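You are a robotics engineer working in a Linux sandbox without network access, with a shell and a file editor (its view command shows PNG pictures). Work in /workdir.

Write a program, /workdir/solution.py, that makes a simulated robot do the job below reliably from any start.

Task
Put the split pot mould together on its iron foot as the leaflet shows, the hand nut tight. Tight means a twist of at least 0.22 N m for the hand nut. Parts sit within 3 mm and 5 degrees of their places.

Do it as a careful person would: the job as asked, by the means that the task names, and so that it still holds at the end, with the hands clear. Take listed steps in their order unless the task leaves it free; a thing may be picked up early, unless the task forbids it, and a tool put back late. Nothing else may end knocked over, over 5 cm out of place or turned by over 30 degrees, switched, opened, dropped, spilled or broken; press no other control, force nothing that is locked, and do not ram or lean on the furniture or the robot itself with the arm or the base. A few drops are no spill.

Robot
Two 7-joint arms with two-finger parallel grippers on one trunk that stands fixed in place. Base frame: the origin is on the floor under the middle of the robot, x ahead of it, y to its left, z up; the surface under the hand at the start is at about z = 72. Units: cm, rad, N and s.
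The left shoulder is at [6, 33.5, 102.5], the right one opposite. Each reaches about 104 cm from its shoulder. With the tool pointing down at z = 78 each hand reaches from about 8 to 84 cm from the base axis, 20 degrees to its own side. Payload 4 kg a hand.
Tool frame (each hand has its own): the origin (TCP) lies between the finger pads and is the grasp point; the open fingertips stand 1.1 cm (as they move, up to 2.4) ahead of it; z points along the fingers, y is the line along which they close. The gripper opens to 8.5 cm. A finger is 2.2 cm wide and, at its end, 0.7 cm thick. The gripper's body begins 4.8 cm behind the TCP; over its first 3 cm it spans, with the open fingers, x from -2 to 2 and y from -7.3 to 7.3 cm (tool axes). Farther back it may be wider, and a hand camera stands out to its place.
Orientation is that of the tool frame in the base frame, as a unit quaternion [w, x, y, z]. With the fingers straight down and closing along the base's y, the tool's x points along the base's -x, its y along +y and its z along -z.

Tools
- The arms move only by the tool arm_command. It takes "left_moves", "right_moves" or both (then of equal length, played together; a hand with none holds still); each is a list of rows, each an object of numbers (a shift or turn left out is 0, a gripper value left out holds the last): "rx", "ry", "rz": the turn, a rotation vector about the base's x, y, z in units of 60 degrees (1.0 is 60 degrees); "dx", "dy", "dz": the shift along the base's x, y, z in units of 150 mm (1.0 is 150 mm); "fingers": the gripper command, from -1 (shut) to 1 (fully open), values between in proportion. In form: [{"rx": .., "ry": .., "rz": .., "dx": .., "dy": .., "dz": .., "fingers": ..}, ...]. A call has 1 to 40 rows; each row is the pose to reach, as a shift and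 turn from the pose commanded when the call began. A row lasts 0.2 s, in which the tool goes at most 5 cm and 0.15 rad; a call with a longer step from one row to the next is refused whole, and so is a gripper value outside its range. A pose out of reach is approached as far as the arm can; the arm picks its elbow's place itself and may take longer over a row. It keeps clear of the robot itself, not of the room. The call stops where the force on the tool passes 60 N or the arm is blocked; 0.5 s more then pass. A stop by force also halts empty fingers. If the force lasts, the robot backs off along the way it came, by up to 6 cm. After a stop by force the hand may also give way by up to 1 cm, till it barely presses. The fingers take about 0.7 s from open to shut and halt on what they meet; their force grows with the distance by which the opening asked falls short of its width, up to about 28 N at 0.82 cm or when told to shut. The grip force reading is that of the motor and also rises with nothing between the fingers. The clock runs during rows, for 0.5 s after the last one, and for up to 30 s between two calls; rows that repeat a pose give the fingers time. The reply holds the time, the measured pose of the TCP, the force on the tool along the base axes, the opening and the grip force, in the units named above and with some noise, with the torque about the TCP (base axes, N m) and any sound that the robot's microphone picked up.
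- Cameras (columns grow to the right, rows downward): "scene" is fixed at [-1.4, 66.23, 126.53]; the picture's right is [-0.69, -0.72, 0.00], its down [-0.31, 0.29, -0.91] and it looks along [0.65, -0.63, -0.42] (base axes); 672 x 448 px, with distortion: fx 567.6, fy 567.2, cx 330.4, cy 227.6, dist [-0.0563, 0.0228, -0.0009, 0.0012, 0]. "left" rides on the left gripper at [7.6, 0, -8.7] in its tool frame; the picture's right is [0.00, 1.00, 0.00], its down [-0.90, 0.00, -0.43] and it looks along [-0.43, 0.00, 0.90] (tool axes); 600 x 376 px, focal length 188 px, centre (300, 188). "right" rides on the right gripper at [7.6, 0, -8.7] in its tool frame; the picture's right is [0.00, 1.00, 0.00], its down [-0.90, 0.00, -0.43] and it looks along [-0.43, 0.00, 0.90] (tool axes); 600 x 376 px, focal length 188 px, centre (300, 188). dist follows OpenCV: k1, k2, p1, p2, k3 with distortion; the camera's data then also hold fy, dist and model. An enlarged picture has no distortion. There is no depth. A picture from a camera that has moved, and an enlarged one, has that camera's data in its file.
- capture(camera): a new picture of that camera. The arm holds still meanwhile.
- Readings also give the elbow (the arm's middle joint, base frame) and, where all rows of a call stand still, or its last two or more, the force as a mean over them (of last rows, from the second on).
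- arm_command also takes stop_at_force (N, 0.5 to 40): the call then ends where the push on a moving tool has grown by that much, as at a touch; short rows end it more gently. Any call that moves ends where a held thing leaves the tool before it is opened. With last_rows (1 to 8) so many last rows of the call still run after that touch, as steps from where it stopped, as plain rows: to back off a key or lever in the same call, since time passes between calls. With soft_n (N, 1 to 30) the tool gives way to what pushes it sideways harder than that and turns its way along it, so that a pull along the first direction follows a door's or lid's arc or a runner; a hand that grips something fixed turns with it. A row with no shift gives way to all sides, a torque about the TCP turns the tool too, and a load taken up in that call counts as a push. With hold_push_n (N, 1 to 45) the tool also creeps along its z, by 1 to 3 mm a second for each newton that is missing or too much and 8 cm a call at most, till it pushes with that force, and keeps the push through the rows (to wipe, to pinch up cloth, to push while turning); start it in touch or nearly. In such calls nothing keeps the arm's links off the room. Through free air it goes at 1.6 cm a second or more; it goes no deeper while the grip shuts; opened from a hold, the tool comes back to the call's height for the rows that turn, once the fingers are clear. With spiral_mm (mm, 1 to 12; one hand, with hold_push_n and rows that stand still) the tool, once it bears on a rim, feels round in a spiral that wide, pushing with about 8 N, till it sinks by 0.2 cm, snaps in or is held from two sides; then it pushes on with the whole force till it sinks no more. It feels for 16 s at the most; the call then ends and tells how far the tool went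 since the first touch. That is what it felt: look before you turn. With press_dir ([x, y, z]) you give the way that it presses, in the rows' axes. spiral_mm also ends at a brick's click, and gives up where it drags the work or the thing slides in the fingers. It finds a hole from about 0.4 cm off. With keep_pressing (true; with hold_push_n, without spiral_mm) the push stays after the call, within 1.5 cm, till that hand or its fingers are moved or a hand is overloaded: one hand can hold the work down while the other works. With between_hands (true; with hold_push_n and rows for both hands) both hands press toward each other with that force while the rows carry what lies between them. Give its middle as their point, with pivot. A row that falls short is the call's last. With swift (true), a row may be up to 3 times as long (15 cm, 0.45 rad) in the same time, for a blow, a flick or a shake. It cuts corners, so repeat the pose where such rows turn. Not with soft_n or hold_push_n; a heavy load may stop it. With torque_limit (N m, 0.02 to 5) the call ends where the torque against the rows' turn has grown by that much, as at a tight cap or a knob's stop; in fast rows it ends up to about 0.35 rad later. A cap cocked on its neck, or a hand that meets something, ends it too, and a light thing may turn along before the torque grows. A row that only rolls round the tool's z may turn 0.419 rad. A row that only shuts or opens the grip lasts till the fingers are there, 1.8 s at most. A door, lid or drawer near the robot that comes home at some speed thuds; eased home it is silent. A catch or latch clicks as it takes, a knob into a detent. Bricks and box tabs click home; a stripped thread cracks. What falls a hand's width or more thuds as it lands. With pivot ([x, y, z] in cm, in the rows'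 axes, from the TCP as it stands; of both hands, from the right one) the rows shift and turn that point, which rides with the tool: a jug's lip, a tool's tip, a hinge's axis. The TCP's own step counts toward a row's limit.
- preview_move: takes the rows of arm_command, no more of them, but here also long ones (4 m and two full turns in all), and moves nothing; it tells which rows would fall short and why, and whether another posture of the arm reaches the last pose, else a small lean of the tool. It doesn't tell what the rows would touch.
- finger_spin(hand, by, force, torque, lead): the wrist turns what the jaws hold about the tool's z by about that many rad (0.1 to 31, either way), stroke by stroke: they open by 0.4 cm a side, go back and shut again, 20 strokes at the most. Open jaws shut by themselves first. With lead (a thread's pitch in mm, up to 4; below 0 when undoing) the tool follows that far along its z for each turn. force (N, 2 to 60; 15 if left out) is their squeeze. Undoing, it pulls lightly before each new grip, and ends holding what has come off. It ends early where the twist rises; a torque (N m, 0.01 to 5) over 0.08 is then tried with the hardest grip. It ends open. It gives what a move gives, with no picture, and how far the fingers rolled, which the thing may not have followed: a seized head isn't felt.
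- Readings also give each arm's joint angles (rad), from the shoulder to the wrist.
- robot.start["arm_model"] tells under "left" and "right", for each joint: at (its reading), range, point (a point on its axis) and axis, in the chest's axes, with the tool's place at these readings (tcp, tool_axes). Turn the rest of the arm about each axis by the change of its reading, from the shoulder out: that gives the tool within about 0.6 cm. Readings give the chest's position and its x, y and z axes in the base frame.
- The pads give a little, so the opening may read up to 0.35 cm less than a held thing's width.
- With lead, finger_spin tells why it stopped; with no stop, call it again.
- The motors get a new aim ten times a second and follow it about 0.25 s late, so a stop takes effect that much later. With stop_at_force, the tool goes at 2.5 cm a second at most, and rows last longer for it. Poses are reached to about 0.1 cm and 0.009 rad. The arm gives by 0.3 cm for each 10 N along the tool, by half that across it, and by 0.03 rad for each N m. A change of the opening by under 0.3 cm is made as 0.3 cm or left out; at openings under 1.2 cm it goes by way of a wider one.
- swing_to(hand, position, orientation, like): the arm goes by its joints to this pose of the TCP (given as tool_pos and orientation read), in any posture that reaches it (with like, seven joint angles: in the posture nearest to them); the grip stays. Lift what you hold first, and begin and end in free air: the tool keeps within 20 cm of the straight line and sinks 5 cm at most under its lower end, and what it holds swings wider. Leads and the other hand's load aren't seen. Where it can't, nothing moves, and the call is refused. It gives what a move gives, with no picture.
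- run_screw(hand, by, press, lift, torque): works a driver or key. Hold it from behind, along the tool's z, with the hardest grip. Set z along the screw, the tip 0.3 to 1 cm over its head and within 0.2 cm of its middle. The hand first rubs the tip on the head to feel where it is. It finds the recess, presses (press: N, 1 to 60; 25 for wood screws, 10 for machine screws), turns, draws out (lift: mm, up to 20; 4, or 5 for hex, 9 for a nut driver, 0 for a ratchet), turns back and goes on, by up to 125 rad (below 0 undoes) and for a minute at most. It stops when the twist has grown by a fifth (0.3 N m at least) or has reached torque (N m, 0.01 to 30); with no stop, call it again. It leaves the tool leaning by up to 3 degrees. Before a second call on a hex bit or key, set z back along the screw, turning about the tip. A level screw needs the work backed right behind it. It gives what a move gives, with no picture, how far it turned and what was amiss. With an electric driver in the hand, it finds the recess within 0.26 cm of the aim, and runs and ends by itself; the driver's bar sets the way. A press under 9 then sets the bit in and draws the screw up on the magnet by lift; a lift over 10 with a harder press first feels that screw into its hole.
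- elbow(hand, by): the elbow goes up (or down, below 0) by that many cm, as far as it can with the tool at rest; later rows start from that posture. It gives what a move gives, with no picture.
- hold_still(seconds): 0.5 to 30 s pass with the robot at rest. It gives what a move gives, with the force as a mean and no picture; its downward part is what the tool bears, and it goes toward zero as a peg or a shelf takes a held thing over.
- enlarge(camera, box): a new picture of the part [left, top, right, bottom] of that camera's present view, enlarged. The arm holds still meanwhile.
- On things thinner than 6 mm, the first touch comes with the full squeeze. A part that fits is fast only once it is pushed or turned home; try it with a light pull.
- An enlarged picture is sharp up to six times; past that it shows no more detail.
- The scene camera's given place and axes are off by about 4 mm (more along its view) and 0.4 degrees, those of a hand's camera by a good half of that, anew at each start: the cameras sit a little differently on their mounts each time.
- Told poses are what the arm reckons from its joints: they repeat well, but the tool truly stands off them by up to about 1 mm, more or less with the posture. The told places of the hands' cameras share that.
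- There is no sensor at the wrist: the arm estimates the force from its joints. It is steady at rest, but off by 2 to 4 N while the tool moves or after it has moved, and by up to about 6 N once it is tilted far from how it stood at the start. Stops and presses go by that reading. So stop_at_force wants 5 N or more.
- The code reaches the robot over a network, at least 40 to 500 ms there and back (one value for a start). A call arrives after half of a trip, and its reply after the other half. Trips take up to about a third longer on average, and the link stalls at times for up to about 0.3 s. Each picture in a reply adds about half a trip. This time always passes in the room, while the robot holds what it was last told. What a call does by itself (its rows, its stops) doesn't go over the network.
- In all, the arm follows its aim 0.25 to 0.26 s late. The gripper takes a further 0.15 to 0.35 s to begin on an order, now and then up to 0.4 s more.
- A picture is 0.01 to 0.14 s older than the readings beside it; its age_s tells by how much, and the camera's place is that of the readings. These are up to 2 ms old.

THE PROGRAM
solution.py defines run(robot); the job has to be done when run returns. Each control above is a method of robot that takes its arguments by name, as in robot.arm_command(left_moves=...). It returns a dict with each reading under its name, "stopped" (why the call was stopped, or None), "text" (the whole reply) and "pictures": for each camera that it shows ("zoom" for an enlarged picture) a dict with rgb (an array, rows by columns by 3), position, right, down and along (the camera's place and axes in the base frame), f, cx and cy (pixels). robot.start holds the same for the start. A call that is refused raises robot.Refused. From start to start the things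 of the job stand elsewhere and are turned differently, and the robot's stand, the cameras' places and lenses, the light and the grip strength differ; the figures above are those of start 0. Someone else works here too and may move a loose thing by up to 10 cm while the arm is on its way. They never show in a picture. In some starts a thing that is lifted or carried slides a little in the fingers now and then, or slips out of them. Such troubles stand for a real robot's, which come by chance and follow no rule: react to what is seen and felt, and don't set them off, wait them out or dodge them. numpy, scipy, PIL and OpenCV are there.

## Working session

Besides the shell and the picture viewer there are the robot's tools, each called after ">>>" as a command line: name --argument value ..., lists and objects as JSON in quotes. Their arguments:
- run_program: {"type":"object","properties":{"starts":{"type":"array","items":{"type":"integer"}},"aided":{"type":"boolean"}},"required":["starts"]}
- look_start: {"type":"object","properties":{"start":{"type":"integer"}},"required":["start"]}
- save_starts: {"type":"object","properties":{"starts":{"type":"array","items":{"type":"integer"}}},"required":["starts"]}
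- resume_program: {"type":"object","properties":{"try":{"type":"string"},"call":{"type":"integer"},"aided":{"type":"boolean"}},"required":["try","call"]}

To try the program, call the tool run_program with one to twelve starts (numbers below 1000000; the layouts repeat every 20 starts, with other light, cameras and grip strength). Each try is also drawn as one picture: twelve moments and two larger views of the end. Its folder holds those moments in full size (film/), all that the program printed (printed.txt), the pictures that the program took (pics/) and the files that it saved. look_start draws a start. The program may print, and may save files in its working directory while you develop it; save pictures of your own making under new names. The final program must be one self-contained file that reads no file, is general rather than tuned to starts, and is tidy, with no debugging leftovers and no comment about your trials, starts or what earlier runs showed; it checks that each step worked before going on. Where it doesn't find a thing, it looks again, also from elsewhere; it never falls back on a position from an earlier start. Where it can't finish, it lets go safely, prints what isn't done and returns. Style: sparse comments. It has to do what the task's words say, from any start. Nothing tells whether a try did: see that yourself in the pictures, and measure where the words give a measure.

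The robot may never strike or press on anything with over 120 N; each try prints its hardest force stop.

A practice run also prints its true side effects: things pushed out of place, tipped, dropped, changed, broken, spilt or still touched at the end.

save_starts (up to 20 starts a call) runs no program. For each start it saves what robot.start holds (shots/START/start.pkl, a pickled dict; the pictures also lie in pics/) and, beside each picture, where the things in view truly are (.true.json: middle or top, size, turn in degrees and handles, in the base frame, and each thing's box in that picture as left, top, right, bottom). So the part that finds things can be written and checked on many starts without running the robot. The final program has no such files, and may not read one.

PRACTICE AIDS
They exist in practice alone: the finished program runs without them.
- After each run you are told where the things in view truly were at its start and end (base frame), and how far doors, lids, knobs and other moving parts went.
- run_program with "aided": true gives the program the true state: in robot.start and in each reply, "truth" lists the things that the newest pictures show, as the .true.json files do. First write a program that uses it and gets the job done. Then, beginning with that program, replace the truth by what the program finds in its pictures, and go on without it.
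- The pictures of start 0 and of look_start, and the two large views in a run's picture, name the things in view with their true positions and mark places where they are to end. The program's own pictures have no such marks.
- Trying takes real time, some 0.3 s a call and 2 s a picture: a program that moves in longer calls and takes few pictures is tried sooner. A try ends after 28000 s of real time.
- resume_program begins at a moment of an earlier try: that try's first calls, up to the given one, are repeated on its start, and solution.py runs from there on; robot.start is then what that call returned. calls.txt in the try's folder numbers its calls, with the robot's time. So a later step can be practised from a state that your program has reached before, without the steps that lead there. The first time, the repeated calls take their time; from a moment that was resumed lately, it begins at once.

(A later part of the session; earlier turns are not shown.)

```bash
cd /workdir/dev; cat p3_find.py p4_hand.py
```

```text
# Brightness, red over green and yellow over blue, against the bench's own: mean and spread.
COLOURS = {
    "bench": ((-0.06, 0.0, 0.01), (0.2, 0.03, 0.05)),
    "foot": ((-0.45, -0.35, -0.11), (0.25, 0.08, 0.05)),
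    "core": ((-0.75, 0.24, 0.31), (0.45, 0.06, 0.1)),
    "narrow": ((-0.95, 0.13, 0.1), (0.35, 0.045, 0.06)),
    "wide": ((-0.15, 0.11, 0.31), (0.32, 0.05, 0.085)),
    "plate": ((0.0, -0.07, -0.11), (0.28, 0.03, 0.04)),
    "nut": ((-0.9, -0.07, -0.12), (0.25, 0.035, 0.05)),
}
# Height, inner and outer radius of a ring that lies inside the part however it rests, and a radius outside it.
PROBES = {"foot": (1.2, 5.0, 5.9, 6.6), "core": (2.5, 0, 1.8, 4.2), "narrow": (2.0, 0, 1.3, 4.0),
          "wide": (2.0, 0, 1.5, 5.0), "plate": (0.5, 0, 2.8, 4.0), "nut": (1.2, 0, 1.3, 2.4)}
CELL = 0.4
BENCH_X, BENCH_Y = np.arange(22, 88, CELL), np.arange(-52, 56, CELL)


def sample(image, uv):
    return cv2.remap(image, uv.astype(np.float32), None, cv2.INTER_LINEAR)


def bench_grid(z, stride=1):
    return np.dstack(np.broadcast_arrays(BENCH_X[::stride, None], BENCH_Y[None, ::stride], z))


def likeness(view, table):
    """For each kind of part, a map of how much each pixel looks like it."""
    if view.likeness is None:
        grid = bench_grid(table, 3).reshape(-1, 3)
        grid = grid[(grid[:, 0] > 38) & (grid[:, 0] < 68)]
        tone = cv2.GaussianBlur(view.tone, (0, 0), 0.8)
        seen = view.project(grid[view.unblocked(grid)])
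        bench = np.median(sample(tone, seen[None])[0] if len(seen) > 20 else tone.reshape(-1, 3), axis=0)
        colour = (tone - bench) @ np.array([[1 / 3, 1 / 3, 1 / 3], [1, -1, 0], [0.5, 0.5, -1]], np.float32).T
        odds = {kind: np.exp(-0.5 * (((colour - np.float32(mean)) / np.float32(spread)) ** 2).sum(2))
                for kind, (mean, spread) in COLOURS.items()}
        total = sum(odds.values()) + 0.01
        view.likeness = {kind: value / total for kind, value in odds.items()}
    return view.likeness


def ring_mean(image, inner, outer):
    ticks = np.arange(-round(outer / CELL), round(outer / CELL) + 1) * CELL
    radius = np.hypot(ticks[:, None], ticks[None])
    ring = ((radius >= inner) & (radius <= outer)).astype(np.float32)
    return cv2.filter2D(image, -1, ring / ring.sum())


def colour_peaks(kind, views, table, known=()):
    """Places on the bench where the views agree on the part's colour, best first."""
    height, inner, outer, beyond = PROBES[kind]
    grid, coarse = bench_grid(table + height), bench_grid(table + height, 3)
    total, seen = np.zeros((2, *grid.shape[:2]), np.float32)
    for view in views:
        free = view.unblocked(coarse.reshape(-1, 3), known).reshape(coarse.shape[:2])
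        free = np.kron(free, np.ones((3, 3)))[:len(BENCH_X), :len(BENCH_Y)]
        total += free * sample(likeness(view, table)[kind], view.project(grid))
        seen += free
    agreed = (total / (seen + 0.3)) ** 2
    score = ring_mean(agreed, inner, outer) - ring_mean(agreed, beyond, beyond + 1.2)
    peaks = []
    while len(peaks) < 14 and score.max() > 0.05:
        point = grid.reshape(-1, 3)[score.argmax()]
        peaks.append(np.array([point[0], point[1], table]))
        score[np.linalg.norm(grid - point, axis=2) < outer + 1.8] = 0
    return peaks


def colour_share(body, views, table, others=()):
    points = body.inner_points()
    values = [sample(likeness(view, table)[body.kind], view.project(points)[None])[0][view.unblocked(points, others)]
              for view in views]
    values = np.concatenate(values)
    return float(values.mean()) if len(values) else 0.0


def lying(kind, up):
    return Body(kind, Pose(R=onto(up, Z)))


def rests(kind):
    """The part in each way that it can rest on the level."""
    ups = {"core": [Z, X, turn(Z * CORE_FLAT) @ X, turn(-Z * CORE_FLAT) @ X], "narrow": [Z, X, -X, Y],
           "wide": [Z, X, -X], "plate": [Z, -Z], "nut": [Z, -Z, turn(Z * np.pi / 12) @ X]}[kind]
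    return [lying(kind, up) for up in ups]


def leanings(kind):
    """The part tilted in all ways, as when it leans on something."""
    symmetry = SHAPES[kind].symmetry
    return [lying(kind, turn(Z * bearing) @ turn(Y * tilt) @ Z)
            for tilt in np.arange(0.35, 1.6 if kind in BLOCKS else 3.0, 0.35)
            for bearing in np.arange(0, 2 * np.pi / symmetry, 0.35 / np.sin(tilt))]


def resting(model, place):
    """The body as it is turned, set down with its middle over the place."""
    shape, R = model.shape, model.pose.R
    return model.at(Pose(place - flat(R @ shape.middle) - Z * (shape.corners @ R[2]).min(), R))


def turns(body, step):
    return np.arange(0, 2 * np.pi / (body.shape.symmetry if abs(body.pose.R[2, 2]) > 0.99 else 1) - 0.01, step)


def match_at(model, place, views, others, reach, spread=RESTING):
    """The best fit of a part that lies in this way near the place: the body and its score."""
    body, _ = search(resting(model, place), views, Z, turns(model, 0.17), reach, 0.3, others)
    body, _ = fit(body, views, spread, others, reaches=(0.5, 0.3))
    return search(body, views, Z, [0], 0.4, 0.2, others)


def sightings(models, places, views, table, known, reach):
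    """For each place, the model that matches best there and how sure that is."""
    for place in places:
        matches = [match_at(model, place, views, known, reach) for model in models]
        scored = [(body, max(score, 0) * np.sqrt(colour_share(body, views, table, known)))
                  for body, score in matches if not body.overlaps(known)]
        if scored:
            yield max(scored, key=second)


def free_peaks(kind, views, table, known):
    return [place for place in colour_peaks(kind, views, table, known)
            if all(body.distance(place[None] + Z * PROBES[kind][0])[0] > 0.3 for body in known)]


def find(kind, views, table, known, count=1):
    """Up to count standing parts of this kind that are clear of the known bodies."""
    found = []
    places = free_peaks(kind, views, table, known)
    for body, score in sightings([Body(kind, Pose())], places, views, table, known, 3.6 if kind == "wide" else 1.8):
        twins = [entry for entry in found if length(entry[0].middle - body.middle) < 2.8]
        if score > max([0.25, *map(second, twins)]):
            found = [entry for entry in found if entry not in twins] + [(body, score)]
        if sum(score > 0.5 for _, score in found) >= count:
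            break
    return [body for body, _ in sorted(found, key=second, reverse=True)[:count]]


def identify(kind, place, views, table, known):
    """The part near the place, in whatever way it lies, as close views from several sides show it; or None."""
    fits = []
    for models in (rests(kind), leanings(kind)):
        matches = sorted((match_at(model, place, views, known, 2.7, LOOSE) for model in models), key=second)
        fits += [fit(body, views, LOOSE, known) for body, _ in matches[-8:]]
        fits = [(body, support) for body, support in fits
                if support > 0.72 and body.corners[:, 2].min() > table - 0.2 and not body.overlaps(known)]
        if any(support > 0.8 for _, support in fits):
            break
    if not fits:
        return None
    body = max(fits, key=second)[0]
    if kind in BLOCKS and body.lean > np.pi / 2:
        return body.at(body.pose.turned(body.pose.R[:, 0] * np.pi, body.middle))
    return body


def find_leaflet(views, table):
    tiles = [Body("leaflet", Pose([x, y, table])) for x in (56, 68, 80) for y in range(-24, 40, 12)]
    body, score = max((search(tile, views, Z, np.arange(-0.36, 0.37, 0.06), 7, 0.7) for tile in tiles), key=second)
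    body, score = search(fit(body, views, RESTING, reaches=(1, 0.6))[0], views, Z, [0], 0.7, 0.7)
    return body if score > 0.15 else None


# ---------------------------------------------------------------- arms

class Trouble(Exception):
    """A step went wrong in a way that a new look and a new try may mend."""


def tilt(pose):
    return angle_between(pose.R[:, 2], -Z)


class Hand:
    """One arm with its gripper and camera."""

    def __init__(self, robot, name, readings):
        self.robot, self.name, self.readings = robot, name, readings
        self.side = 1 if name == "left" else -1
        model, picture = robot.start["arm_model"][name], robot.start["pictures"][name]
        shoulder, elbow, wrist = np.array(model["point"])[1::2]
        self.shoulder = shoulder + robot.start["chest position"]
        self.upper, self.fore = length(elbow - shoulder), length(wrist - elbow)
        self.wrist_back = length(model["tcp"] - wrist)
        tool = Pose(self.pose.p, turn(turn_vector(np.array(model["tool_axes"]).T)))
        self.lens = tool.inverse() @ told_camera(picture)
        self.mount = np.zeros(6)
        self.lens_f, self.frame = picture["f"], np.array(picture["rgb"].shape[1::-1], float)
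        self.aim = self.pose
        self.calibrated = False
        self.load = self.grip = self.rest = self.way_back = None
        self._shapes = {}

    def reading(self, key):
        return self.readings[f"{self.name}_{key}"]

    @property
    def pose(self):
        w, x, y, z = self.reading("orientation")
        return Pose(self.reading("tool_pos"), Rotation.from_quat([x, y, z, w]).as_matrix())

    @property
    def width(self):
        return self.reading("width")

    @property
    def held(self):
        return self.load.at(self.pose @ self.load.pose)

    def gripper(self, pose, width):
        key = round(float(np.clip(width, 0, 8.5)), 1)
        if key not in self._shapes:
            self._shapes[key] = gripper_shape(key)
        return Body("gripper", pose, self._shapes[key])

    def slack(self, pose):
        """About how many cm this pose lies from a stretched arm or from an upright upper arm."""
        wrist = pose.p - self.wrist_back * pose.R[:, 2] - self.shoulder
        over_shoulder = length(wrist - self.upper * Z) - self.fore
        return min(self.upper + self.fore - length(wrist), over_shoulder, length(wrist) - 25)

    def forearm(self, pose):
        """The forearm's direction in the tool's axes, with the elbow up."""
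        wrist = pose.p - self.wrist_back * pose.R[:, 2] - self.shoulder
        along = (self.upper ** 2 - self.fore ** 2 + wrist @ wrist) / (2 * length(wrist))
        up = unit(Z - wrist * wrist[2] / (wrist @ wrist))
        elbow = along * unit(wrist) + np.sqrt(max(self.upper ** 2 - along ** 2, 0)) * up
        return pose.R.T @ unit(wrist - elbow)

    def wind(self, pose):
        """About how far the last joint is wound at this pose; it can't pass half a turn."""
        return wrap(-self.side * heading(self.forearm(pose)) - 0.24)

    def straightened(self, pose, place):
        """The pose at this place with the fingers down and the last joint as at the given pose."""
        down = Pose(place, DOWN)
        return down.turned(Z * self.side * (self.wind(down) - self.wind(pose)))

    def path(self, stops, start=None, step=3.5):
        """Poses a row apart through the stops, rolling the way that keeps the last joint off its end."""
        here = start or self.aim
        joint = self.wind(here)
        if start is None:
            actual = self.reading("joint angles")[6]
            joint = actual + wrap(joint - actual)
        poses = []
        for stop in stops:
            roll = spin_between(here.R, stop.R)
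            swing = self.side * (heading(stop.p - self.shoulder) - heading(here.p - self.shoulder))
            joint += swing - self.side * roll
            joint += wrap(self.wind(stop) - joint)
            if abs(joint) > np.pi + (0.5 if abs(roll) < 0.5 else 0) and not self.way_back:
                roll += self.side * np.sign(joint) * 2 * np.pi
                joint = wrap(joint)
            rest = turn_vector(here.R.T @ turn(-Z * roll) @ stop.R)
            count = int(max(length(stop.p - here.p) / step, (abs(roll) + length(rest)) / 0.14)) + 1
            poses += [Pose(here.p + t * (stop.p - here.p), turn(Z * roll * t) @ here.R @ turn(rest * t))
                      for t in np.arange(1, count + 1) / count]
            here = stop
        return poses

    def call(self, control, expected=None, **arguments):
        """Makes a call and keeps track of the commanded pose, from which the next rows count."""
        reply = getattr(self.robot, control)(**arguments)
        self.readings.update(reply)
        aim, pose = expected or self.aim, self.pose
        self.aim = Pose(aim.p if length(aim.p - pose.p) < 0.2 and not reply["stopped"] else pose.p,
                        aim.R if length(turn_vector(aim.R @ pose.R.T)) < 0.02 else pose.R)
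        if self.load and (self.width < self.grip.width - 1.2 or "left the tool" in (reply["stopped"] or "")):
            kind, self.load = self.load.kind, None
            raise Trouble(f"the {NAMES[kind]} slipped out of the fingers")
        return reply

    def command(self, rows, expected=None, **options):
        return self.call("arm_command", expected, **{f"{self.name}_moves": rows}, **options)

    def row(self, pose):
        change = [*(pose.p - self.aim.p) / 15, *turn_vector(pose.R @ self.aim.R.T) / (np.pi / 3)]
        return dict(zip(("dx", "dy", "dz", "rx", "ry", "rz"), map(float, change)))

    def move(self, *stops, step=3.5, settle=1, **options):
        """Moves through the stops. Returns why the arm was stopped, or None."""
        poses = self.path(stops, step=step)
        while poses:
            rows = []
            for pose in poses[:40 - settle]:
                if length(turn_vector(pose.R @ self.aim.R.T)) > 2.9:
                    break
                rows.append(self.row(pose))
            last, poses = poses[len(rows) - 1], poses[len(rows):]
            stopped = self.command(rows + rows[-1:] * (0 if poses else settle), last, **options)["stopped"]
            if stopped:
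                return stopped
            if poses:
                poses = self.path(poses[:1]) + poses[1:]
        return None

    @property
    def twisted(self):
        """Whether the elbow has left its usual place over and ahead of the shoulder."""
        joints = self.reading("joint angles")
        return joints[1] < 0 or abs(joints[0]) > 1.9 or abs(joints[2]) > 1.9

    def untwist(self):
        with suppress(self.robot.Refused):
            self.call("swing_to", hand=self.name, position=self.pose.p.tolist(), orientation=self.reading("orientation"),
                      like=[0, 0.4, -0.3, 1.4, 0.1, 1.4, float(self.wind(self.pose))])

    def go(self, *stops):
        """Moves through free air, and makes sure that it got there."""
        stopped = self.move(*stops, settle=2)
        if stopped:
            raise Trouble(f"the {self.name} arm was stopped on its way: {stopped}")
        if length(self.pose.p - stops[-1].p) > 0.6 or length(turn_vector(stops[-1].R @ self.pose.R.T)) > 0.06:
            raise Trouble(f"the {self.name} arm doesn't reach {stops[-1].p.round(1)}")

    def open(self, width):
        self.command([{"fingers": float(np.clip(width / 4.25 - 1, -1, 1))}])

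    def picture(self, box, at_load=False):
        picture = self.robot.enlarge(camera=self.name, box=[float(v) for v in box])["pictures"]["zoom"]
        camera = told_camera(picture)
        # The camera is tied to the told TCP, so that pictures and moves share one frame.
        tool = Pose(self.pose.p, camera.R @ self.lens.R.T)
        return View(dict(picture, position=tool(self.lens.p)), self.mount, self.gripper(tool, self.width),
                    self.held if self.load and not at_load else None)

    def overview(self):
        return self.picture(self.frame[[0, 1, 0, 1]] * [0.18, 0, 0.82, 0.64])

    def look(self, points, margin=1.0, at_load=False):
        """A picture enlarged to show the points with a margin of so many cm."""
        local = (self.pose @ self.lens).inverse()(points)
        depth = np.maximum(local[:, 2:], 3)
        uv, pad = self.frame / 2 + self.lens_f * local[:, :2] / depth, margin * self.lens_f / depth
        low, high = (uv - pad).min(0), (uv + pad).max(0)
        half = self.frame / 2 * np.clip(((high - low) / self.frame).max(), 1 / 6, 1)
        centre = np.clip((low + high) / 2, half, self.frame - half)
        return self.picture([*(centre - half), *(centre + half)], at_load)
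```

```bash
cd /workdir/dev; cat p5_plan.py
```

```text
# ---------------------------------------------------------------- planning

ORDER = ("core", "narrow", "narrow", "wide", "wide", "plate", "nut")
CORE_TOP = DISC_TOP + HEIGHT
SEAT_HEIGHT = {"core": DISC_TOP, "narrow": DISC_TOP, "wide": DISC_TOP, "plate": CORE_TOP, "nut": CORE_TOP + BOSS_TOP}
STAND_OFF = Pose(-Z * 10)


def upright(place, yaw):
    return Pose(place, turn(Z * yaw))


def yaw_of(body):
    return heading(body.pose.R[:, 0])


class Grip:
    """A way to hold a part: the tool's pose in the part's frame, with the fingertips depth past the centre."""

    def __init__(self, centre, R, width, depth=0.0, from_top=False):
        self.centre, self.width, self.from_top = np.array(centre, float), width, from_top
        self.pose = Pose(self.centre + R[:, 2] * (depth - fingertip(width)), R)
        self.opening = min(width + 1.4, 8.5)


def top_grips(kind):
    """The grips in which a part can be put on the mould."""
    quarter = np.pi / 2
    ways = {"core": [((0, 0, HEIGHT - 2.6), k * quarter, 4.8) for k in range(4)],
            "narrow": [((-0.1, 0, HEIGHT - 2.6), yaw, 3.6) for yaw in (0, np.pi)],
            "wide": [((-0.03, y, HEIGHT - 2.0), yaw, 3.09) for y in (-1.9, 1.9) for yaw in (-quarter, quarter)],
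            "plate": [((0, 0, FLANGE_TOP + 0.2), k * np.pi / 6, 3.4) for k in range(12)],
            "nut": [((0, 0, 0.35), (k + 0.5) * np.pi / 6, 3.28) for k in range(12)]}[kind]
    return [Grip(tips + Z * 1.1 * abs(np.sin(pitch)), turn(Z * yaw) @ DOWN @ turn(Y * pitch), width, from_top=True)
            for tips, yaw, width in ways for pitch in ((0,) if kind == "nut" else (0, -0.25, 0.25))]


def side_grips(kind):
    """Grips from all round, for a part that doesn't stand upright."""
    def across(angle):
        return turn(Z * angle) @ X

    ends = (1.5, 3.5, 5.5)
    pinches = {
        "core": [((0, 0, z), across(k * np.pi / 2 + angle), width, 1.0) for z in ends for k in (0, 1)
                 for angle, width in ((0, 4.8), (CORE_FLAT, 4.94), (-CORE_FLAT, 4.94))],
        "narrow": [((-0.15, 0, z), Y, 3.6, 1.1) for z in ends] + [((0, 0, z), X, 3.15, 1.3) for z in ends],
        "wide": [((-0.15, y, HEIGHT / 2), Z, HEIGHT, 1.1) for y in (-2.2, 0, 2.2)]
                + [((-0.03, y, z), X, 3.09, 0.9) for y in (-1.9, 1.9) for z in ends],
        "plate": [((0, 0, FLANGE_TOP / 2), across(k * np.pi / 12), 7.2, 0.7) for k in range(12)],
        "nut": [((0, 0, 0.95), across((k + 0.5) * np.pi / 6), 3.28, 0.45) for k in range(6)]}[kind]
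    return [Grip(centre, onto(Y, sign * axis) @ turn(Y * k * np.pi / 12), width, depth)
            for centre, axis, width, depth in pinches for sign in (1, -1) for k in range(24)]


def clearance(gripper, bodies):
    points = gripper.pose(gripper.shape.edges()[0])
    gap = 10.0
    for body in bodies:
        near = points[np.linalg.norm(points - body.middle, axis=1) < body.shape.radius + 3]
        if len(near):
            gap = min(gap, body.distance(near).min(), gripper.distance(body.pose(body.shape.edges()[0][::8])).min())
    return gap


def crowding(gripper, bodies):
    gap = clearance(gripper, bodies)
    return np.inf if gap < 0.25 else 3 * max(0, 1.5 - gap) ** 2


def strain(hand, pose, most_tilt=0.65):
    if tilt(pose) > most_tilt:
        return np.inf
    slack, wind = hand.slack(pose), abs(hand.wind(pose))
    if slack < 0.6 or wind > 2.8 or angle_between(hand.forearm(pose), Z) > 1.85:
        return np.inf
    return 0.3 * max(0, 5 - slack) ** 2 + 8 * max(0, wind - 2.0) ** 2 + 4 * tilt(pose)


def cheapest(options, further_cost):
    """Of options that begin with their cost, the least costly one once its further cost is added; or None."""
    best = None
    for cost, *option in sorted(options, key=first):
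        if not cost < (best[0] if best else np.inf):
            break
        cost += further_cost(*option)
        if cost < (best[0] if best else np.inf):
            best = cost, *option
    return best


class Bench:
    """What stands where, and what each way of handling a part would cost."""

    def __init__(self, hands):
        self.hands = hands
        self.table = 72.0
        self.leaflet = self.foot = None
        self.loose, self.fitted, self.homes = [], [], []

    def other(self, hand):
        return self.hands[self.hands[0] is hand]

    def mould(self):
        """The bare foot and the parts on it, each as a body of its own."""
        return [Body("foot", self.foot.pose)] + [part.at(self.foot.pose @ part.pose) for part in self.fitted]

    def obstacles(self, *but):
        return [body for body in (self.leaflet, self.foot, *self.loose) if body and body not in but]

    def note_fitted(self, part):
        self.fitted.append(part.at(self.foot.pose.inverse() @ part.pose))
        lofts = [(body.pose(low), body.pose(high)) for body in self.fitted for low, high in body.shape.lofts]
        self.foot = Body("foot", self.foot.pose, Shape(SHAPES["foot"].lofts + lofts))

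    def missing(self):
        """The kinds of the parts whose places aren't known."""
        kinds = list(ORDER[len(self.fitted):])
        for part in self.loose:
            kinds.remove(part.kind)
        return kinds

    def on_mould(self, kind):
        """The loose parts of this kind that lie on the mould or against it."""
        return [part for part in self.loose if part.kind == kind and length(flat(part.middle - self.foot.pose.p)) < 8.5]

    def seats(self, kind):
        """The poses in which the next part may end."""
        foot, *parts = self.mould()
        place = foot.pose.p + Z * SEAT_HEIGHT[kind]
        if kind == "core":
            return [upright(place, yaw_of(foot) + k * np.pi / 2) for k in range(4)]
        if kind not in CHEEKS:
            return [upright(place, k * np.pi / 6) for k in range(12)]
        core, *cheeks = parts
        seats = [upright(place, yaw_of(core) + k * np.pi / 2) @ Pose(X * CHEEK_OUT) for k in range(4)]
        seats = [seat for seat in seats if all(length(seat.p - cheek.pose.p) > 2 for cheek in cheeks)]
        return [seat for seat in seats if len(cheeks) != 1 or length(seat.p - cheeks[0].pose.p) > 6]

    def seat_under(self, part, height):
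        """The seat on which the part stands, or within this height straight over which; or None."""
        for seat in self.seats(part.kind):
            off = seat.inverse() @ part.pose
            turned = part.kind in BLOCKS and abs(heading(off.R[:, 0])) > 0.2
            if length(off.p[:2]) < 0.45 and -0.3 < off.p[2] < height and part.lean < 0.1 and not turned:
                return seat
        return None

    def raised(self, pose, load):
        """The pose, lifted where needed so that fingers and load pass over the stud."""
        lowest = pose.p[2] - 3.0
        if load:
            lowest = min(lowest, load.at(pose @ load.pose).corners[:, 2].min())
        return pose + Z * max(0.0, self.table + STUD_TOP + 1.2 - lowest)

    def viewpoint(self, hand, seat, load):
        """Where the hand, turned as it will be at the seat, looks straight down on the mould."""
        pose = self.raised(seat @ load.pose.inverse(), load)
        lens = pose(hand.lens.p)
        ahead = unit(flat(lens - pose.p))
        reaches = (load.at(pose @ load.pose).corners - lens) @ ahead
        return pose + (flat(self.foot.pose.p - lens) - ahead * max(0, reaches.max() + 3.5))

    def free_pose_near(self, hand, goal):
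        for radius in range(0, 31, 2):
            for angle in np.arange(12 if radius else 1) * np.pi / 6:
                pose = goal + turn(Z * angle) @ X * radius
                if hand.slack(pose) > 2 and clearance(hand.gripper(pose, hand.width), self.obstacles()) > 2:
                    return pose
        raise Trouble(f"the {hand.name} arm finds no room near {goal.p.round(1)}")

    def take_cost(self, hand, part, grip):
        take = part.pose @ grip.pose
        cost = strain(hand, take)
        if np.isinf(cost) or hand.gripper(take, grip.width).corners[:, 2].min() < self.table + 0.12:
            return np.inf
        if not grip.from_top and clearance(hand.gripper(take, grip.width + 0.6), [part]) < 0.1:
            return np.inf
        cost = max(cost, strain(hand, self.raised(take, part.at(grip.pose.inverse()))))
        cost += crowding(hand.gripper(take, grip.opening), self.obstacles(part))
        return cost + 0.02 * abs(take.p[1] - hand.shoulder[1]) + (not hand.calibrated)

    def put_cost(self, hand, seat, load, width):
        put, view = seat @ load.pose.inverse(), self.viewpoint(hand, seat, load)
        cost = max(strain(hand, pose) for pose in (put, self.raised(put, load), view))
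        if np.isinf(cost):
            return cost
        others = self.obstacles(self.foot, *self.on_mould(load.kind))
        return cost + crowding(hand.gripper(put, width + 1), others) + crowding(hand.gripper(view, width), others)

    def easiest_seat(self, hand, load, width, start):
        """The cost of taking the load from the start pose to the seat that suits it best, and that seat."""
        options = [(0.1 * abs(hand.wind(seat @ load.pose.inverse()) - hand.wind(start)), seat) for seat in self.seats(load.kind)]
        return cheapest(options, lambda seat: self.put_cost(hand, seat, load, width)) or (np.inf, None)

    def receiving_grips(self, hand, kind):
        """The top grips in which this hand could fit the part, each after its cost."""
        start = Pose(self.foot.pose.p, turn(Z * hand.side * np.pi / 2) @ DOWN)
        return [(self.easiest_seat(hand, Body(kind, grip.pose.inverse()), grip.width, start)[0], grip) for grip in top_grips(kind)]

    def meeting(self, giver, load, grip):
        """The cost of the best poses in which the two hands, both leaning inward, pass the load over, and those poses."""
        taker, hold = self.other(giver), load.pose.inverse()
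        half = angle_between(hold.R[:, 2], grip.pose.R[:, 2]) / 2
        aims = [[0, -hand.side * np.sin(half), -np.cos(half)] for hand in (giver, taker)]
        R = Rotation.align_vectors([*aims, Z], [hold.R[:, 2], grip.pose.R[:, 2], X], [1, 1, 0.01])[0].as_matrix()
        centre = [np.clip(np.mean(self.homes, axis=0)[0], 42, 56), 0, self.table + 28]
        options = []
        for pitch, spin in product(np.arange(-6, 6) * np.pi / 6 if half > 1.3 else (0, -0.25, 0.25), (0, -0.3, 0.3)):
            turned = turn(Z * spin) @ turn(Y * pitch) @ R
            part = Pose(centre - turned @ load.shape.middle, turned)
            poses = {giver: part @ hold, taker: part @ grip.pose}
            cost = sum(max(strain(hand, pose @ back, 1.7) for back in (Pose(), STAND_OFF)) for hand, pose in poses.items())
            options.append((cost - 8 * half + abs(spin), poses))
        return min(options, key=first)

    def passing_cost(self, giver, load, width, grip):
        """How much the grippers crowd each other, and the arms strain, while the other hand takes the load over."""
        cost = 0.0
        for back, away in ((0, 0), (3, 0), (0, 3)):
            taking = self.other(giver).gripper(grip.pose @ Pose(-Z * back), grip.opening)
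            cost = max(cost, crowding(taking, [giver.gripper(load.pose.inverse() @ Pose(-Z * away), width + 0.8)]))
            if np.isinf(cost):
                return cost
        return cost + self.meeting(giver, load, grip)[0]

    def plan(self, parts):
        """The easiest hand, part and grip: straight to a seat if that can be, else by the other hand or a free place."""
        kind = parts[0].kind

        def options(grips):
            return [(self.take_cost(hand, part, grip), hand, part, grip) for hand in self.hands for part in parts for grip in grips]

        def seating(hand, part, grip):
            return self.easiest_seat(hand, part.at(grip.pose.inverse()), grip.width, part.pose @ grip.pose)[0]

        def passing(hand, part, grip):
            found = cheapest(receiving[hand], partial(self.passing_cost, hand, part.at(grip.pose.inverse()), grip.width))
            return found[0] if found else 40

        best = cheapest(options(top_grips(kind)), seating)
        if best is None:
            receiving = {hand: self.receiving_grips(self.other(hand), kind) for hand in self.hands}
            best = cheapest(options(top_grips(kind) + side_grips(kind)), passing)
        if best is None:
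            raise Trouble(f"neither hand can take the {NAMES[kind]}")
        return best[1:]

    def free_place(self, hand):
        """Where the held part can go back on the bench, lying as it did: at or between the parts' first places."""
        options, front = [], min(home[0] for home in self.homes)
        for (a, b), yaw in product(combinations_with_replacement(self.homes, 2), np.arange(8) * np.pi / 4):
            part = resting(hand.load.at(Pose(R=turn(Z * yaw) @ hand.rest)), flat(a + b) / 2 + Z * self.table)
            gap = min(body.distance(part.corners).min() for body in self.obstacles())
            if gap > 0.5 and not part.overlaps(self.obstacles()):
                way = length(part.middle - hand.pose.p) + 2 * length(part.middle - self.foot.pose.p)
                options.append((5 * max(0, 3 - gap) ** 2 + 0.05 * way + 2 * (a is not b) + (part.middle[0] < front + 3), part))
        best = cheapest(options, lambda part: self.take_cost(hand, part, hand.grip))
        if best is None:
            raise Trouble(f"there is no free place for the {NAMES[hand.load.kind]}")
        return best[1]
```

```bash
cd /workdir/dev; cat p6_job.py
```

```text
# ---------------------------------------------------------------- the job

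SURVEYS = ({"left": [(46, 28), (58, 12)], "right": [(46, -20), (58, -6)]},
           {"left": [(44, 40), (40, 8), (62, 30)], "right": [(44, -30), (40, -4), (62, -26)]})
# Roll, height, offset and tilt of the hand.
CALIBRATION_VIEWS = ((1.0, 30, 7.6, 0), (1.0, 18, 0, 0), (2.0, 18, 7.6, 0), (3.1, 18, 4, 0.35), (3.1, 18, 1, -0.3), (4.2, 18, 5, 0))
CLOSE_VIEWS = ((0.9, 16, -4, 0), (2.0, 16, 6, 0), (2.7, 16, -4, 0), (4.5, 16, -4, 0))
IN_HAND = np.array([0.5, 0.5, 0.5, 0.1, 0.1, 0.1])
FIXED = np.array([0.03, 0.03, 0.03, 0.002, 0.002, 0.01])
ON_SEAT = np.array([0.05, 0.05, 0.5, 0.01, 0.01, 0.1])
THREAD_START, PITCH_MM = 0.8, 1.25
RUN_DOWN_TWIST, FINAL_TWIST = 0.15, 0.36


class Job(Bench):
    def __init__(self, robot):
        readings = dict(robot.start)
        super().__init__([Hand(robot, name, readings) for name in ("left", "right")])
        self.robot = robot

    # ---- moving about

    def travel(self, hand, goal):
        """Up, across and down to a pose in free air, round the leaflet."""
        start, end = self.raised(hand.aim, hand.load), self.raised(goal, hand.load)
        leaflet = [self.leaflet] if self.leaflet else []
        back = -self.leaflet.pose.R[:, 0] if self.leaflet else -X
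        for detour in (0, 4, 8, 12, 16):
            across = hand.path([start + detour * back, end + detour * back, end], start)
            if all(hand.slack(pose) > 0 and clearance(hand.gripper(pose, hand.width), leaflet) > 1.5 for pose in across[1:-2]):
                break
        else:
            detour = 0
        hand.go(start, start + detour * back, end + detour * back, end, goal)

    def withdraw(self, hand):
        """Takes a hand that leans inward back to its own side, fingers down."""
        if hand.way_back:
            hand.move(*hand.way_back)
            hand.way_back = None

    def park(self, hand):
        goal = Pose([44, 46 * hand.side, self.table + 34], turn(Z * 1.3 * hand.side) @ DOWN)
        self.withdraw(hand)
        if length(hand.pose.p - goal.p) > 2:
            self.travel(hand, goal)
        if hand.twisted:
            hand.untwist()

    def take_turn(self, hand):
        self.park(self.other(hand))
        if hand.twisted:
            self.park(hand)

    # ---- looking

    def look_round(self, hand, body, stations, margin):
        centre = flat(body.middle) + Z * body.corners[:, 2].min()
        outward = heading(centre - hand.shoulder)
        views = []
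        for roll, height, aside, pitch in stations:
            R = turn(Z * (outward + hand.side * roll)) @ DOWN
            self.travel(hand, self.free_pose_near(hand, Pose(centre - aside * R[:, 0] + Z * height, R @ turn(Y * pitch))))
            views.append(hand.look(body.corners, margin))
        return views

    def calibrate(self, hand):
        """Learns how the hand's camera sits, and the bench's height, from looks at the foot all round."""
        views, others = self.look_round(hand, self.foot, CALIBRATION_VIEWS, 1.0), self.obstacles(self.foot)
        foot, _ = search(self.foot, views, Z, [0] if self.fitted else turns(self.foot, 0.12), 1.2, 0.3, others)
        before = hand.mount.copy()
        foot, _ = fit(foot, views, np.array([3, 3, 0.15, 0.002, 0.002, 1]), others, (0.8, 0.6, 0.4, 0.3, 0.2, 0.12, 0.08, 0.06), True)
        if min(fit(foot, [view], FIXED, others, (0.08,))[1] for view in views) < 0.5:
            hand.mount[:] = before
            raise Trouble("the iron foot isn't where it was seen")
        hand.calibrated = True
        self.loose = [part.at(part.pose + Z * (foot.pose.p[2] - self.table)) for part in self.loose]
        self.foot, self.table = foot.at(upright(foot.pose.p, yaw_of(foot))), foot.pose.p[2]

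    def survey(self):
        """Finds the foot and the loose parts, from further places if the first don't show them."""
        views = []
        for places in SURVEYS:
            for hand in self.hands:
                self.take_turn(hand)
                for x, y in places[hand.name]:
                    self.travel(hand, Pose([x, y, self.table + 32], DOWN))
                    views.append(hand.overview())
            if self.leaflet is None:
                scene = self.robot.enlarge(camera="scene", box=[0, 0, *self.robot.start["pictures"]["scene"]["rgb"].shape[1::-1]])
                self.leaflet = find_leaflet(views + [View(scene["pictures"]["zoom"], np.zeros(6))], self.table)
            found = self.find_foot(views)
            if found and self.find_parts(views):
                return
        if not found:
            raise Trouble("the iron foot can't be seen")

    def find_foot(self, views):
        if not self.fitted:
            feet = find("foot", views, self.table, [self.leaflet] if self.leaflet else [])
            self.foot = feet[0] if feet else self.foot
            return bool(feet)
        others = self.obstacles(self.foot)
        for angles, reach, step in (([0], 0.6, 0.3), (turns(self.foot, 0.17), 14, 0.5)):
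            foot, _ = search(self.foot, views, Z, angles, reach, step, others)
            foot, _ = fit(foot, views, RESTING, others, reaches=(0.5, 0.3))
            if search(foot, views, Z, [0], 0.4, 0.2, others)[1] > 0.35:
                self.foot = foot
                return True
        return False

    def find_parts(self, views):
        """Keeps the parts that still stand where they did and looks for the rest. Tells whether all are found."""
        self.loose = [part for part in self.loose if search(part, views, Z, [0], 0.6, 0.2, self.obstacles(part))[1] > 0.35]
        if not self.homes:
            for kind in dict.fromkeys(self.missing()):
                self.loose += find(kind, views, self.table, self.obstacles(), self.missing().count(kind))
        for kind in self.missing():
            for suspect in self.suspects(kind, views):
                part = self.inspect(suspect)
                if part:
                    self.loose.append(part)
                    break
        self.homes = self.homes or [part.middle for part in self.loose]
        return not self.missing()

    def suspects(self, kind, views):
        """Where a part that fell or was moved seems to be: at its seat, on the bench or on the mould."""
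        known, centre = self.obstacles(), self.foot.pose.p
        seats = self.seats(kind) if kind == ORDER[len(self.fitted)] else []
        seats = {tuple(seat.p.round()): seat.p + Z * (THREAD_START / 2 if kind == "nut" else 0) for seat in seats}
        levels = (DISC_TOP, CORE_TOP) if self.fitted else (DISC_TOP,)
        spots = [centre + Z * level + turn(Z * k * np.pi / 3) @ X * 3.6 for level in levels for k in range(6)]
        for models, places, reach, least in (([Body(kind, Pose())], seats.values(), 0.6, 0.3),
                                             (rests(kind), free_peaks(kind, views, self.table, known)[:6], 3.0, 0.1),
                                             (rests(kind), spots, 2.4, 0.1)):
            seen = sorted(sightings(models, places, views, self.table, known, reach), key=second, reverse=True)
            yield from (body for body, score in seen[:2] if score > least)

    def inspect(self, suspect):
        """The part as it truly lies, seen closely from several sides; or None."""
        hand = min(self.hands, key=lambda hand: abs(suspect.middle[1] - hand.shoulder[1]) + 20 * (not hand.calibrated))
        self.take_turn(hand)
        if not hand.calibrated:
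            self.calibrate(hand)
        views = self.look_round(hand, suspect, CLOSE_VIEWS, 2.5)
        place = flat(suspect.middle) + Z * suspect.corners[:, 2].min()
        return identify(suspect.kind, place, views, self.table, self.obstacles())

    def measure(self, hand, body, anchor, others, reach=1.5, angles=(0,)):
        """The body, shifted and turned on the level till its anchor point lies as a close picture shows it."""
        view = hand.look(body.corners, reach / 2 + 0.3)
        seen, _ = search(body, [view], Z, angles, reach, 0.2, others)
        seen, support = fit(seen, [view], STANDING, others)
        if support < 0.55:
            raise Trouble(f"the {NAMES[body.kind]} isn't where it was seen")
        spin = wrap(spin_between(body.pose.R, seen.pose.R), 2 * np.pi / (body.shape.symmetry if body.lean < 0.1 else 1))
        point = body.pose(anchor)
        return body.at(body.pose.turned(Z * spin, point) + flat(seen.pose(anchor) - point))

    def check_mould(self, hand):
        if fit(self.foot, [hand.look(self.foot.corners, 0.4)], FIXED, self.obstacles(self.foot), (0.12, 0.08))[1] < 0.4:
            self.find_foot([hand.overview()])
            raise Trouble("the iron foot isn't where it was seen")

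    def check_load(self, hand):
        """Sees how the part now sits in the fingers."""
        for steps, reach in ((3, 0.8), (14, 2.4)):
            view = hand.look(hand.held.corners, 0.75 * reach, at_load=True)
            part, _ = search(hand.held, [view], hand.pose.R[:, 1], np.arange(-steps, steps + 1) * 0.05, reach, 0.16)
            part, support = fit(part, [view], IN_HAND, reaches=(0.2, 0.12, 0.08, 0.05, 0.04))
            if support > (0.7 if steps == 3 else 0.55):
                hand.load = part.at(hand.pose.inverse() @ part.pose)
                return
        raise Trouble(f"the {NAMES[part.kind]} doesn't sit in the fingers as it should")

    # ---- picking up

    def pick(self, kind):
        """Takes hold of a part of this kind, first of one that lies on the mould.

        Returns the hand and, where it could look at it beforehand, the part's seat.
        """
        for _ in range(6):
            parts = [part for part in self.loose if part.kind == kind]
            if not parts:
                raise Trouble(f"no {NAMES[kind]} can be seen")
            hand, part, grip = self.plan(self.on_mould(kind) or parts)
            unready = [each for each in ([hand] if grip.from_top else self.hands) if not each.calibrated]
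            self.take_turn(unready[0] if unready else hand)
            if unready:
                self.calibrate(unready[0])
                continue
            take, seat = part.pose @ grip.pose, None
            if grip.from_top and not self.on_mould(kind):
                seat = self.sight(hand, part.at(grip.pose.inverse()), grip.width, take)
            self.travel(hand, self.raised(take, None))
            self.loose.remove(part)
            seen = self.measure(hand, part, grip.centre, self.obstacles(), angles=turns(part, 0.12) if part.lean < 0.1 else [0])
            if abs(spin_between(part.pose.R, seen.pose.R)) < 0.3 and np.isfinite(self.take_cost(hand, seen, grip)):
                self.grasp(hand, seen, grip)
                hand.rest = seen.pose.R
                return hand, seat
            self.loose.append(seen)
        raise Trouble(f"the {NAMES[kind]} can't be picked up")

    def grasp(self, hand, part, grip):
        take = part.pose @ grip.pose
        over = take @ Pose(Z * (take.inverse()(part.corners)[:, 2].min() - 3.2))
        hand.open(grip.opening)
        if hand.move(over) or hand.move(take, step=0.5, stop_at_force=8):
            raise Trouble(f"the fingers met something beside the {NAMES[part.kind]}")
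        hand.open(0)
        if abs(hand.width - grip.width + 0.15) > 0.45:
            hand.open(grip.opening)
            raise Trouble(f"the fingers didn't close on the {NAMES[part.kind]}")
        hand.load, hand.grip = part.at(hand.pose.inverse() @ part.pose), grip

    def lift(self, hand):
        hand.move(hand.aim + Z, step=0.5, settle=0)
        self.travel(hand, self.raised(hand.aim, hand.load))
        self.check_load(hand)

    def release(self, hand):
        hand.load = None
        hand.open(hand.width + 0.9)
        hand.move(self.raised(hand.aim, None), step=1.5)

    def carry(self, hand, *poses, **options):
        """Moves the held part through the poses."""
        return hand.move(*[pose @ hand.load.pose.inverse() for pose in poses], **options)

    def lower(self, hand):
        """Lowers the held part till it touches, and lets it go."""
        if hand.load:
            hand.move(hand.aim + Z * (self.table - 1 - hand.held.corners[:, 2].min()), step=0.4, settle=0, stop_at_force=6)
            self.release(hand)

    def set_down(self, hand):
        self.park(self.other(hand))
        part = self.free_place(hand)
        self.travel(hand, (part.pose + Z * 2) @ hand.load.pose.inverse())
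        self.lower(hand)
        self.loose.append(part)

    def pass_over(self, giver):
        """Gives a part that is held from the side or from below to the other hand, which takes it by its top."""
        taker, kind = self.other(giver), giver.load.kind
        best = cheapest(self.receiving_grips(taker, kind), partial(self.passing_cost, giver, giver.load, giver.width))
        if best is None:
            raise Trouble(f"the other hand can't take the {NAMES[kind]} over")
        grip = best[1]
        self.take_turn(giver)
        for hand, pose in self.meeting(giver, giver.load, grip)[1].items():
            near = pose @ STAND_OFF
            aside = hand.straightened(near, [pose.p[0], 28 * hand.side, self.table + 30])
            self.travel(hand, aside)
            hand.way_back = near, aside
            hand.go(near, pose if hand is giver else near)
        self.check_load(giver)
        if np.isinf(self.passing_cost(giver, giver.load, giver.width, grip)):
            raise Trouble(f"the {NAMES[kind]} slid in the fingers")
        self.grasp(taker, giver.held, grip)
        taker.rest, giver.load = np.eye(3), None
        giver.open(giver.width + 0.8)
        self.park(giver)
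        self.withdraw(taker)
        self.check_load(taker)
        return taker

    # ---- putting on

    def sight(self, hand, load, width, start):
        """Chooses a seat for the load and looks down on it. Returns the seat as it truly stands, or None."""
        kind, seat = load.kind, self.easiest_seat(hand, load, width, start)[1]
        if seat is None:
            return None
        self.travel(hand, self.viewpoint(hand, seat, load))
        before = self.foot
        angles = np.arange(-2, 3) * 0.05 if self.fitted else turns(before, 0.1)
        self.foot = self.measure(hand, before, Z * POST_TOP, self.obstacles(before), angles=angles)
        seat = self.foot.pose @ before.pose.inverse() @ seat
        if kind == "core":
            return seat
        mould = self.mould()
        base = mould.pop(-1 if kind == "nut" else 1)
        seen = self.measure(hand, base, Z * base.shape.corners[:, 2].max(), mould, reach=0.2)
        return seen.pose @ base.pose.inverse() @ seat

    def insert(self, hand, seat):
        """Lowers the held part onto its seat."""
        kind = hand.load.kind
        out = seat.R[:, 0] * 0.16 * (kind in CHEEKS)
        entry = {"core": POST_TOP, "plate": STUD_TOP, "nut": STUD_TOP}.get(kind, CORE_TOP) - SEAT_HEIGHT[kind]
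        self.travel(hand, (seat + Z * (self.table + STUD_TOP + 0.8 - seat.p[2]) + out) @ hand.load.pose.inverse())
        self.check_load(hand)
        self.check_mould(hand)
        # A cheek comes down just outside its place and moves in along the dovetail's taper.
        way = [seat + Z * (entry + 0.4) + out, seat + Z * (entry - 0.2) + out, seat + Z * (entry - 0.6)]
        end, margin = 0.0, 0.7
        if kind == "wide":
            # The inner finger stops on the core, and the cheek slides the rest of the way.
            end = self.table + CORE_TOP - (seat @ hand.load.pose.inverse())(Z * fingertip(hand.width))[2]
        if kind == "nut":
            way, end, margin = way[:1], THREAD_START, 0.27

        def off():
            return seat.inverse()(hand.held.pose.p)

        self.carry(hand, *way, seat + Z * (end - 0.7 * margin), step=0.3, settle=0, stop_at_force=7)
        if kind in CHEEKS and off()[0] > 0.3 and off()[2] < entry - 1:
            raise Trouble(f"the {NAMES[kind]} missed its dovetail")
        if off()[2] > end + margin:
            hand.command([{}, {}], spiral_mm=4, hold_push_n=10, press_dir=[0, 0, -1])
        if off()[2] > end + margin:
            raise Trouble(f"the {NAMES[kind]} sticks above its seat")

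    def put_on(self, hand, seat):
        """Takes the held part to the mould. Returns the hand that then holds it and its seat."""
        self.lift(hand)
        if not hand.grip.from_top:
            hand = self.pass_over(hand)
        seat = seat or self.sight(hand, hand.load, hand.width, hand.aim)
        if seat is None:
            raise Trouble(f"the {NAMES[hand.load.kind]} can't be fitted as it is held")
        self.insert(hand, seat)
        return hand, seat

    def screw(self, hand, seat):
        """Runs the nut down its stud and tightens it."""
        def spin(by, torque):
            stopped = hand.call("finger_spin", hand=hand.name, by=by, force=15, torque=torque, lead=PITCH_MM)["stopped"]
            if stopped and "twist" not in stopped:
                raise Trouble(f"the hand nut can't be turned: {stopped}")
            return bool(stopped)

        seated = seat.p[2] + hand.pose.p[2] - hand.held.pose.p[2]
        hand.load = None
        if not any(spin(12.5, RUN_DOWN_TWIST) and hand.pose.p[2] < seated + 0.4 for _ in range(5)):
            raise Trouble("the hand nut doesn't run down")
        if not spin(1.2, FINAL_TWIST):
            raise Trouble("the hand nut doesn't get tight")

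    def confirm(self, hand, part):
        view, mould = hand.look(part.corners, 0.4), self.mould()
        seen, _ = search(part, [view], Z, turns(part, 0.1) if part.kind == "nut" else [0], 0.2, 0.2, mould)
        seen, support = fit(seen, [view], ON_SEAT, mould)
        if support < 0.65 or abs(seen.pose.p[2] - part.pose.p[2]) > 0.28:
            raise Trouble(f"the {NAMES[part.kind]} isn't seen on its seat")
        self.note_fitted(part)

    def add(self, kind):
        for part in self.loose:
            if part.kind == kind != "nut" and self.seat_under(part, 0.25):
                self.loose.remove(part)
                return self.note_fitted(Body(kind, self.seat_under(part, 0.25)))
        hand, seat = self.pick(kind)
        started = kind == "nut" and self.seat_under(hand.held, THREAD_START + 0.3)
        if started:
            seat = started
            hand.move(hand.aim + -0.2 * Z, stop_at_force=5)
        else:
            hand, seat = self.put_on(hand, seat)
            if kind == "nut" and (length(hand.load.pose.p[:2]) > 0.25 or tilt(hand.pose) > 0.06):
                # The wrist turns about its own axis, so the nut needs a new grip in the middle.
                self.loose.append(Body(kind, seat + Z * THREAD_START))
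                return self.release(hand)
        if kind == "nut":
            self.screw(hand, seat)
        self.release(hand)
        self.confirm(hand, Body(kind, seat))

    # ---- the whole

    def part_hands(self):
        for hand in sorted(self.hands, key=lambda hand: hand.load is not None):
            self.withdraw(hand)

    def empty_hands(self):
        for hand in self.hands:
            if hand.load:
                self.set_down(hand)

    def assemble(self):
        """Fits the parts in order, with a fresh look at the bench after each trouble. Returns the last one if it gives up."""
        troubles = [0] * len(ORDER)
        while True:
            try:
                self.part_hands()
                self.empty_hands()
                self.survey()
                while len(self.fitted) < len(ORDER):
                    self.add(ORDER[len(self.fitted)])
                return None
            except (Trouble, self.robot.Refused) as trouble:
                troubles[len(self.fitted)] += 1
                if troubles[len(self.fitted)] > 6:
                    return trouble

    def leave(self):
        steps = [partial(step, hand) for step in (self.lower, self.park) for hand in self.hands]
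        for step in (self.part_hands, self.empty_hands, *steps):
            try:
                step()
            except (Trouble, self.robot.Refused) as trouble:
                print("While leaving:", trouble)


def run(robot):
    job = Job(robot)
    trouble = job.assemble()
    job.leave()
    if trouble:
        print(f"Not fitted: {', '.join(NAMES[kind] for kind in ORDER[len(job.fitted):])} ({trouble}).")
    else:
        print("The mould is together and the hand nut is tight.")
```

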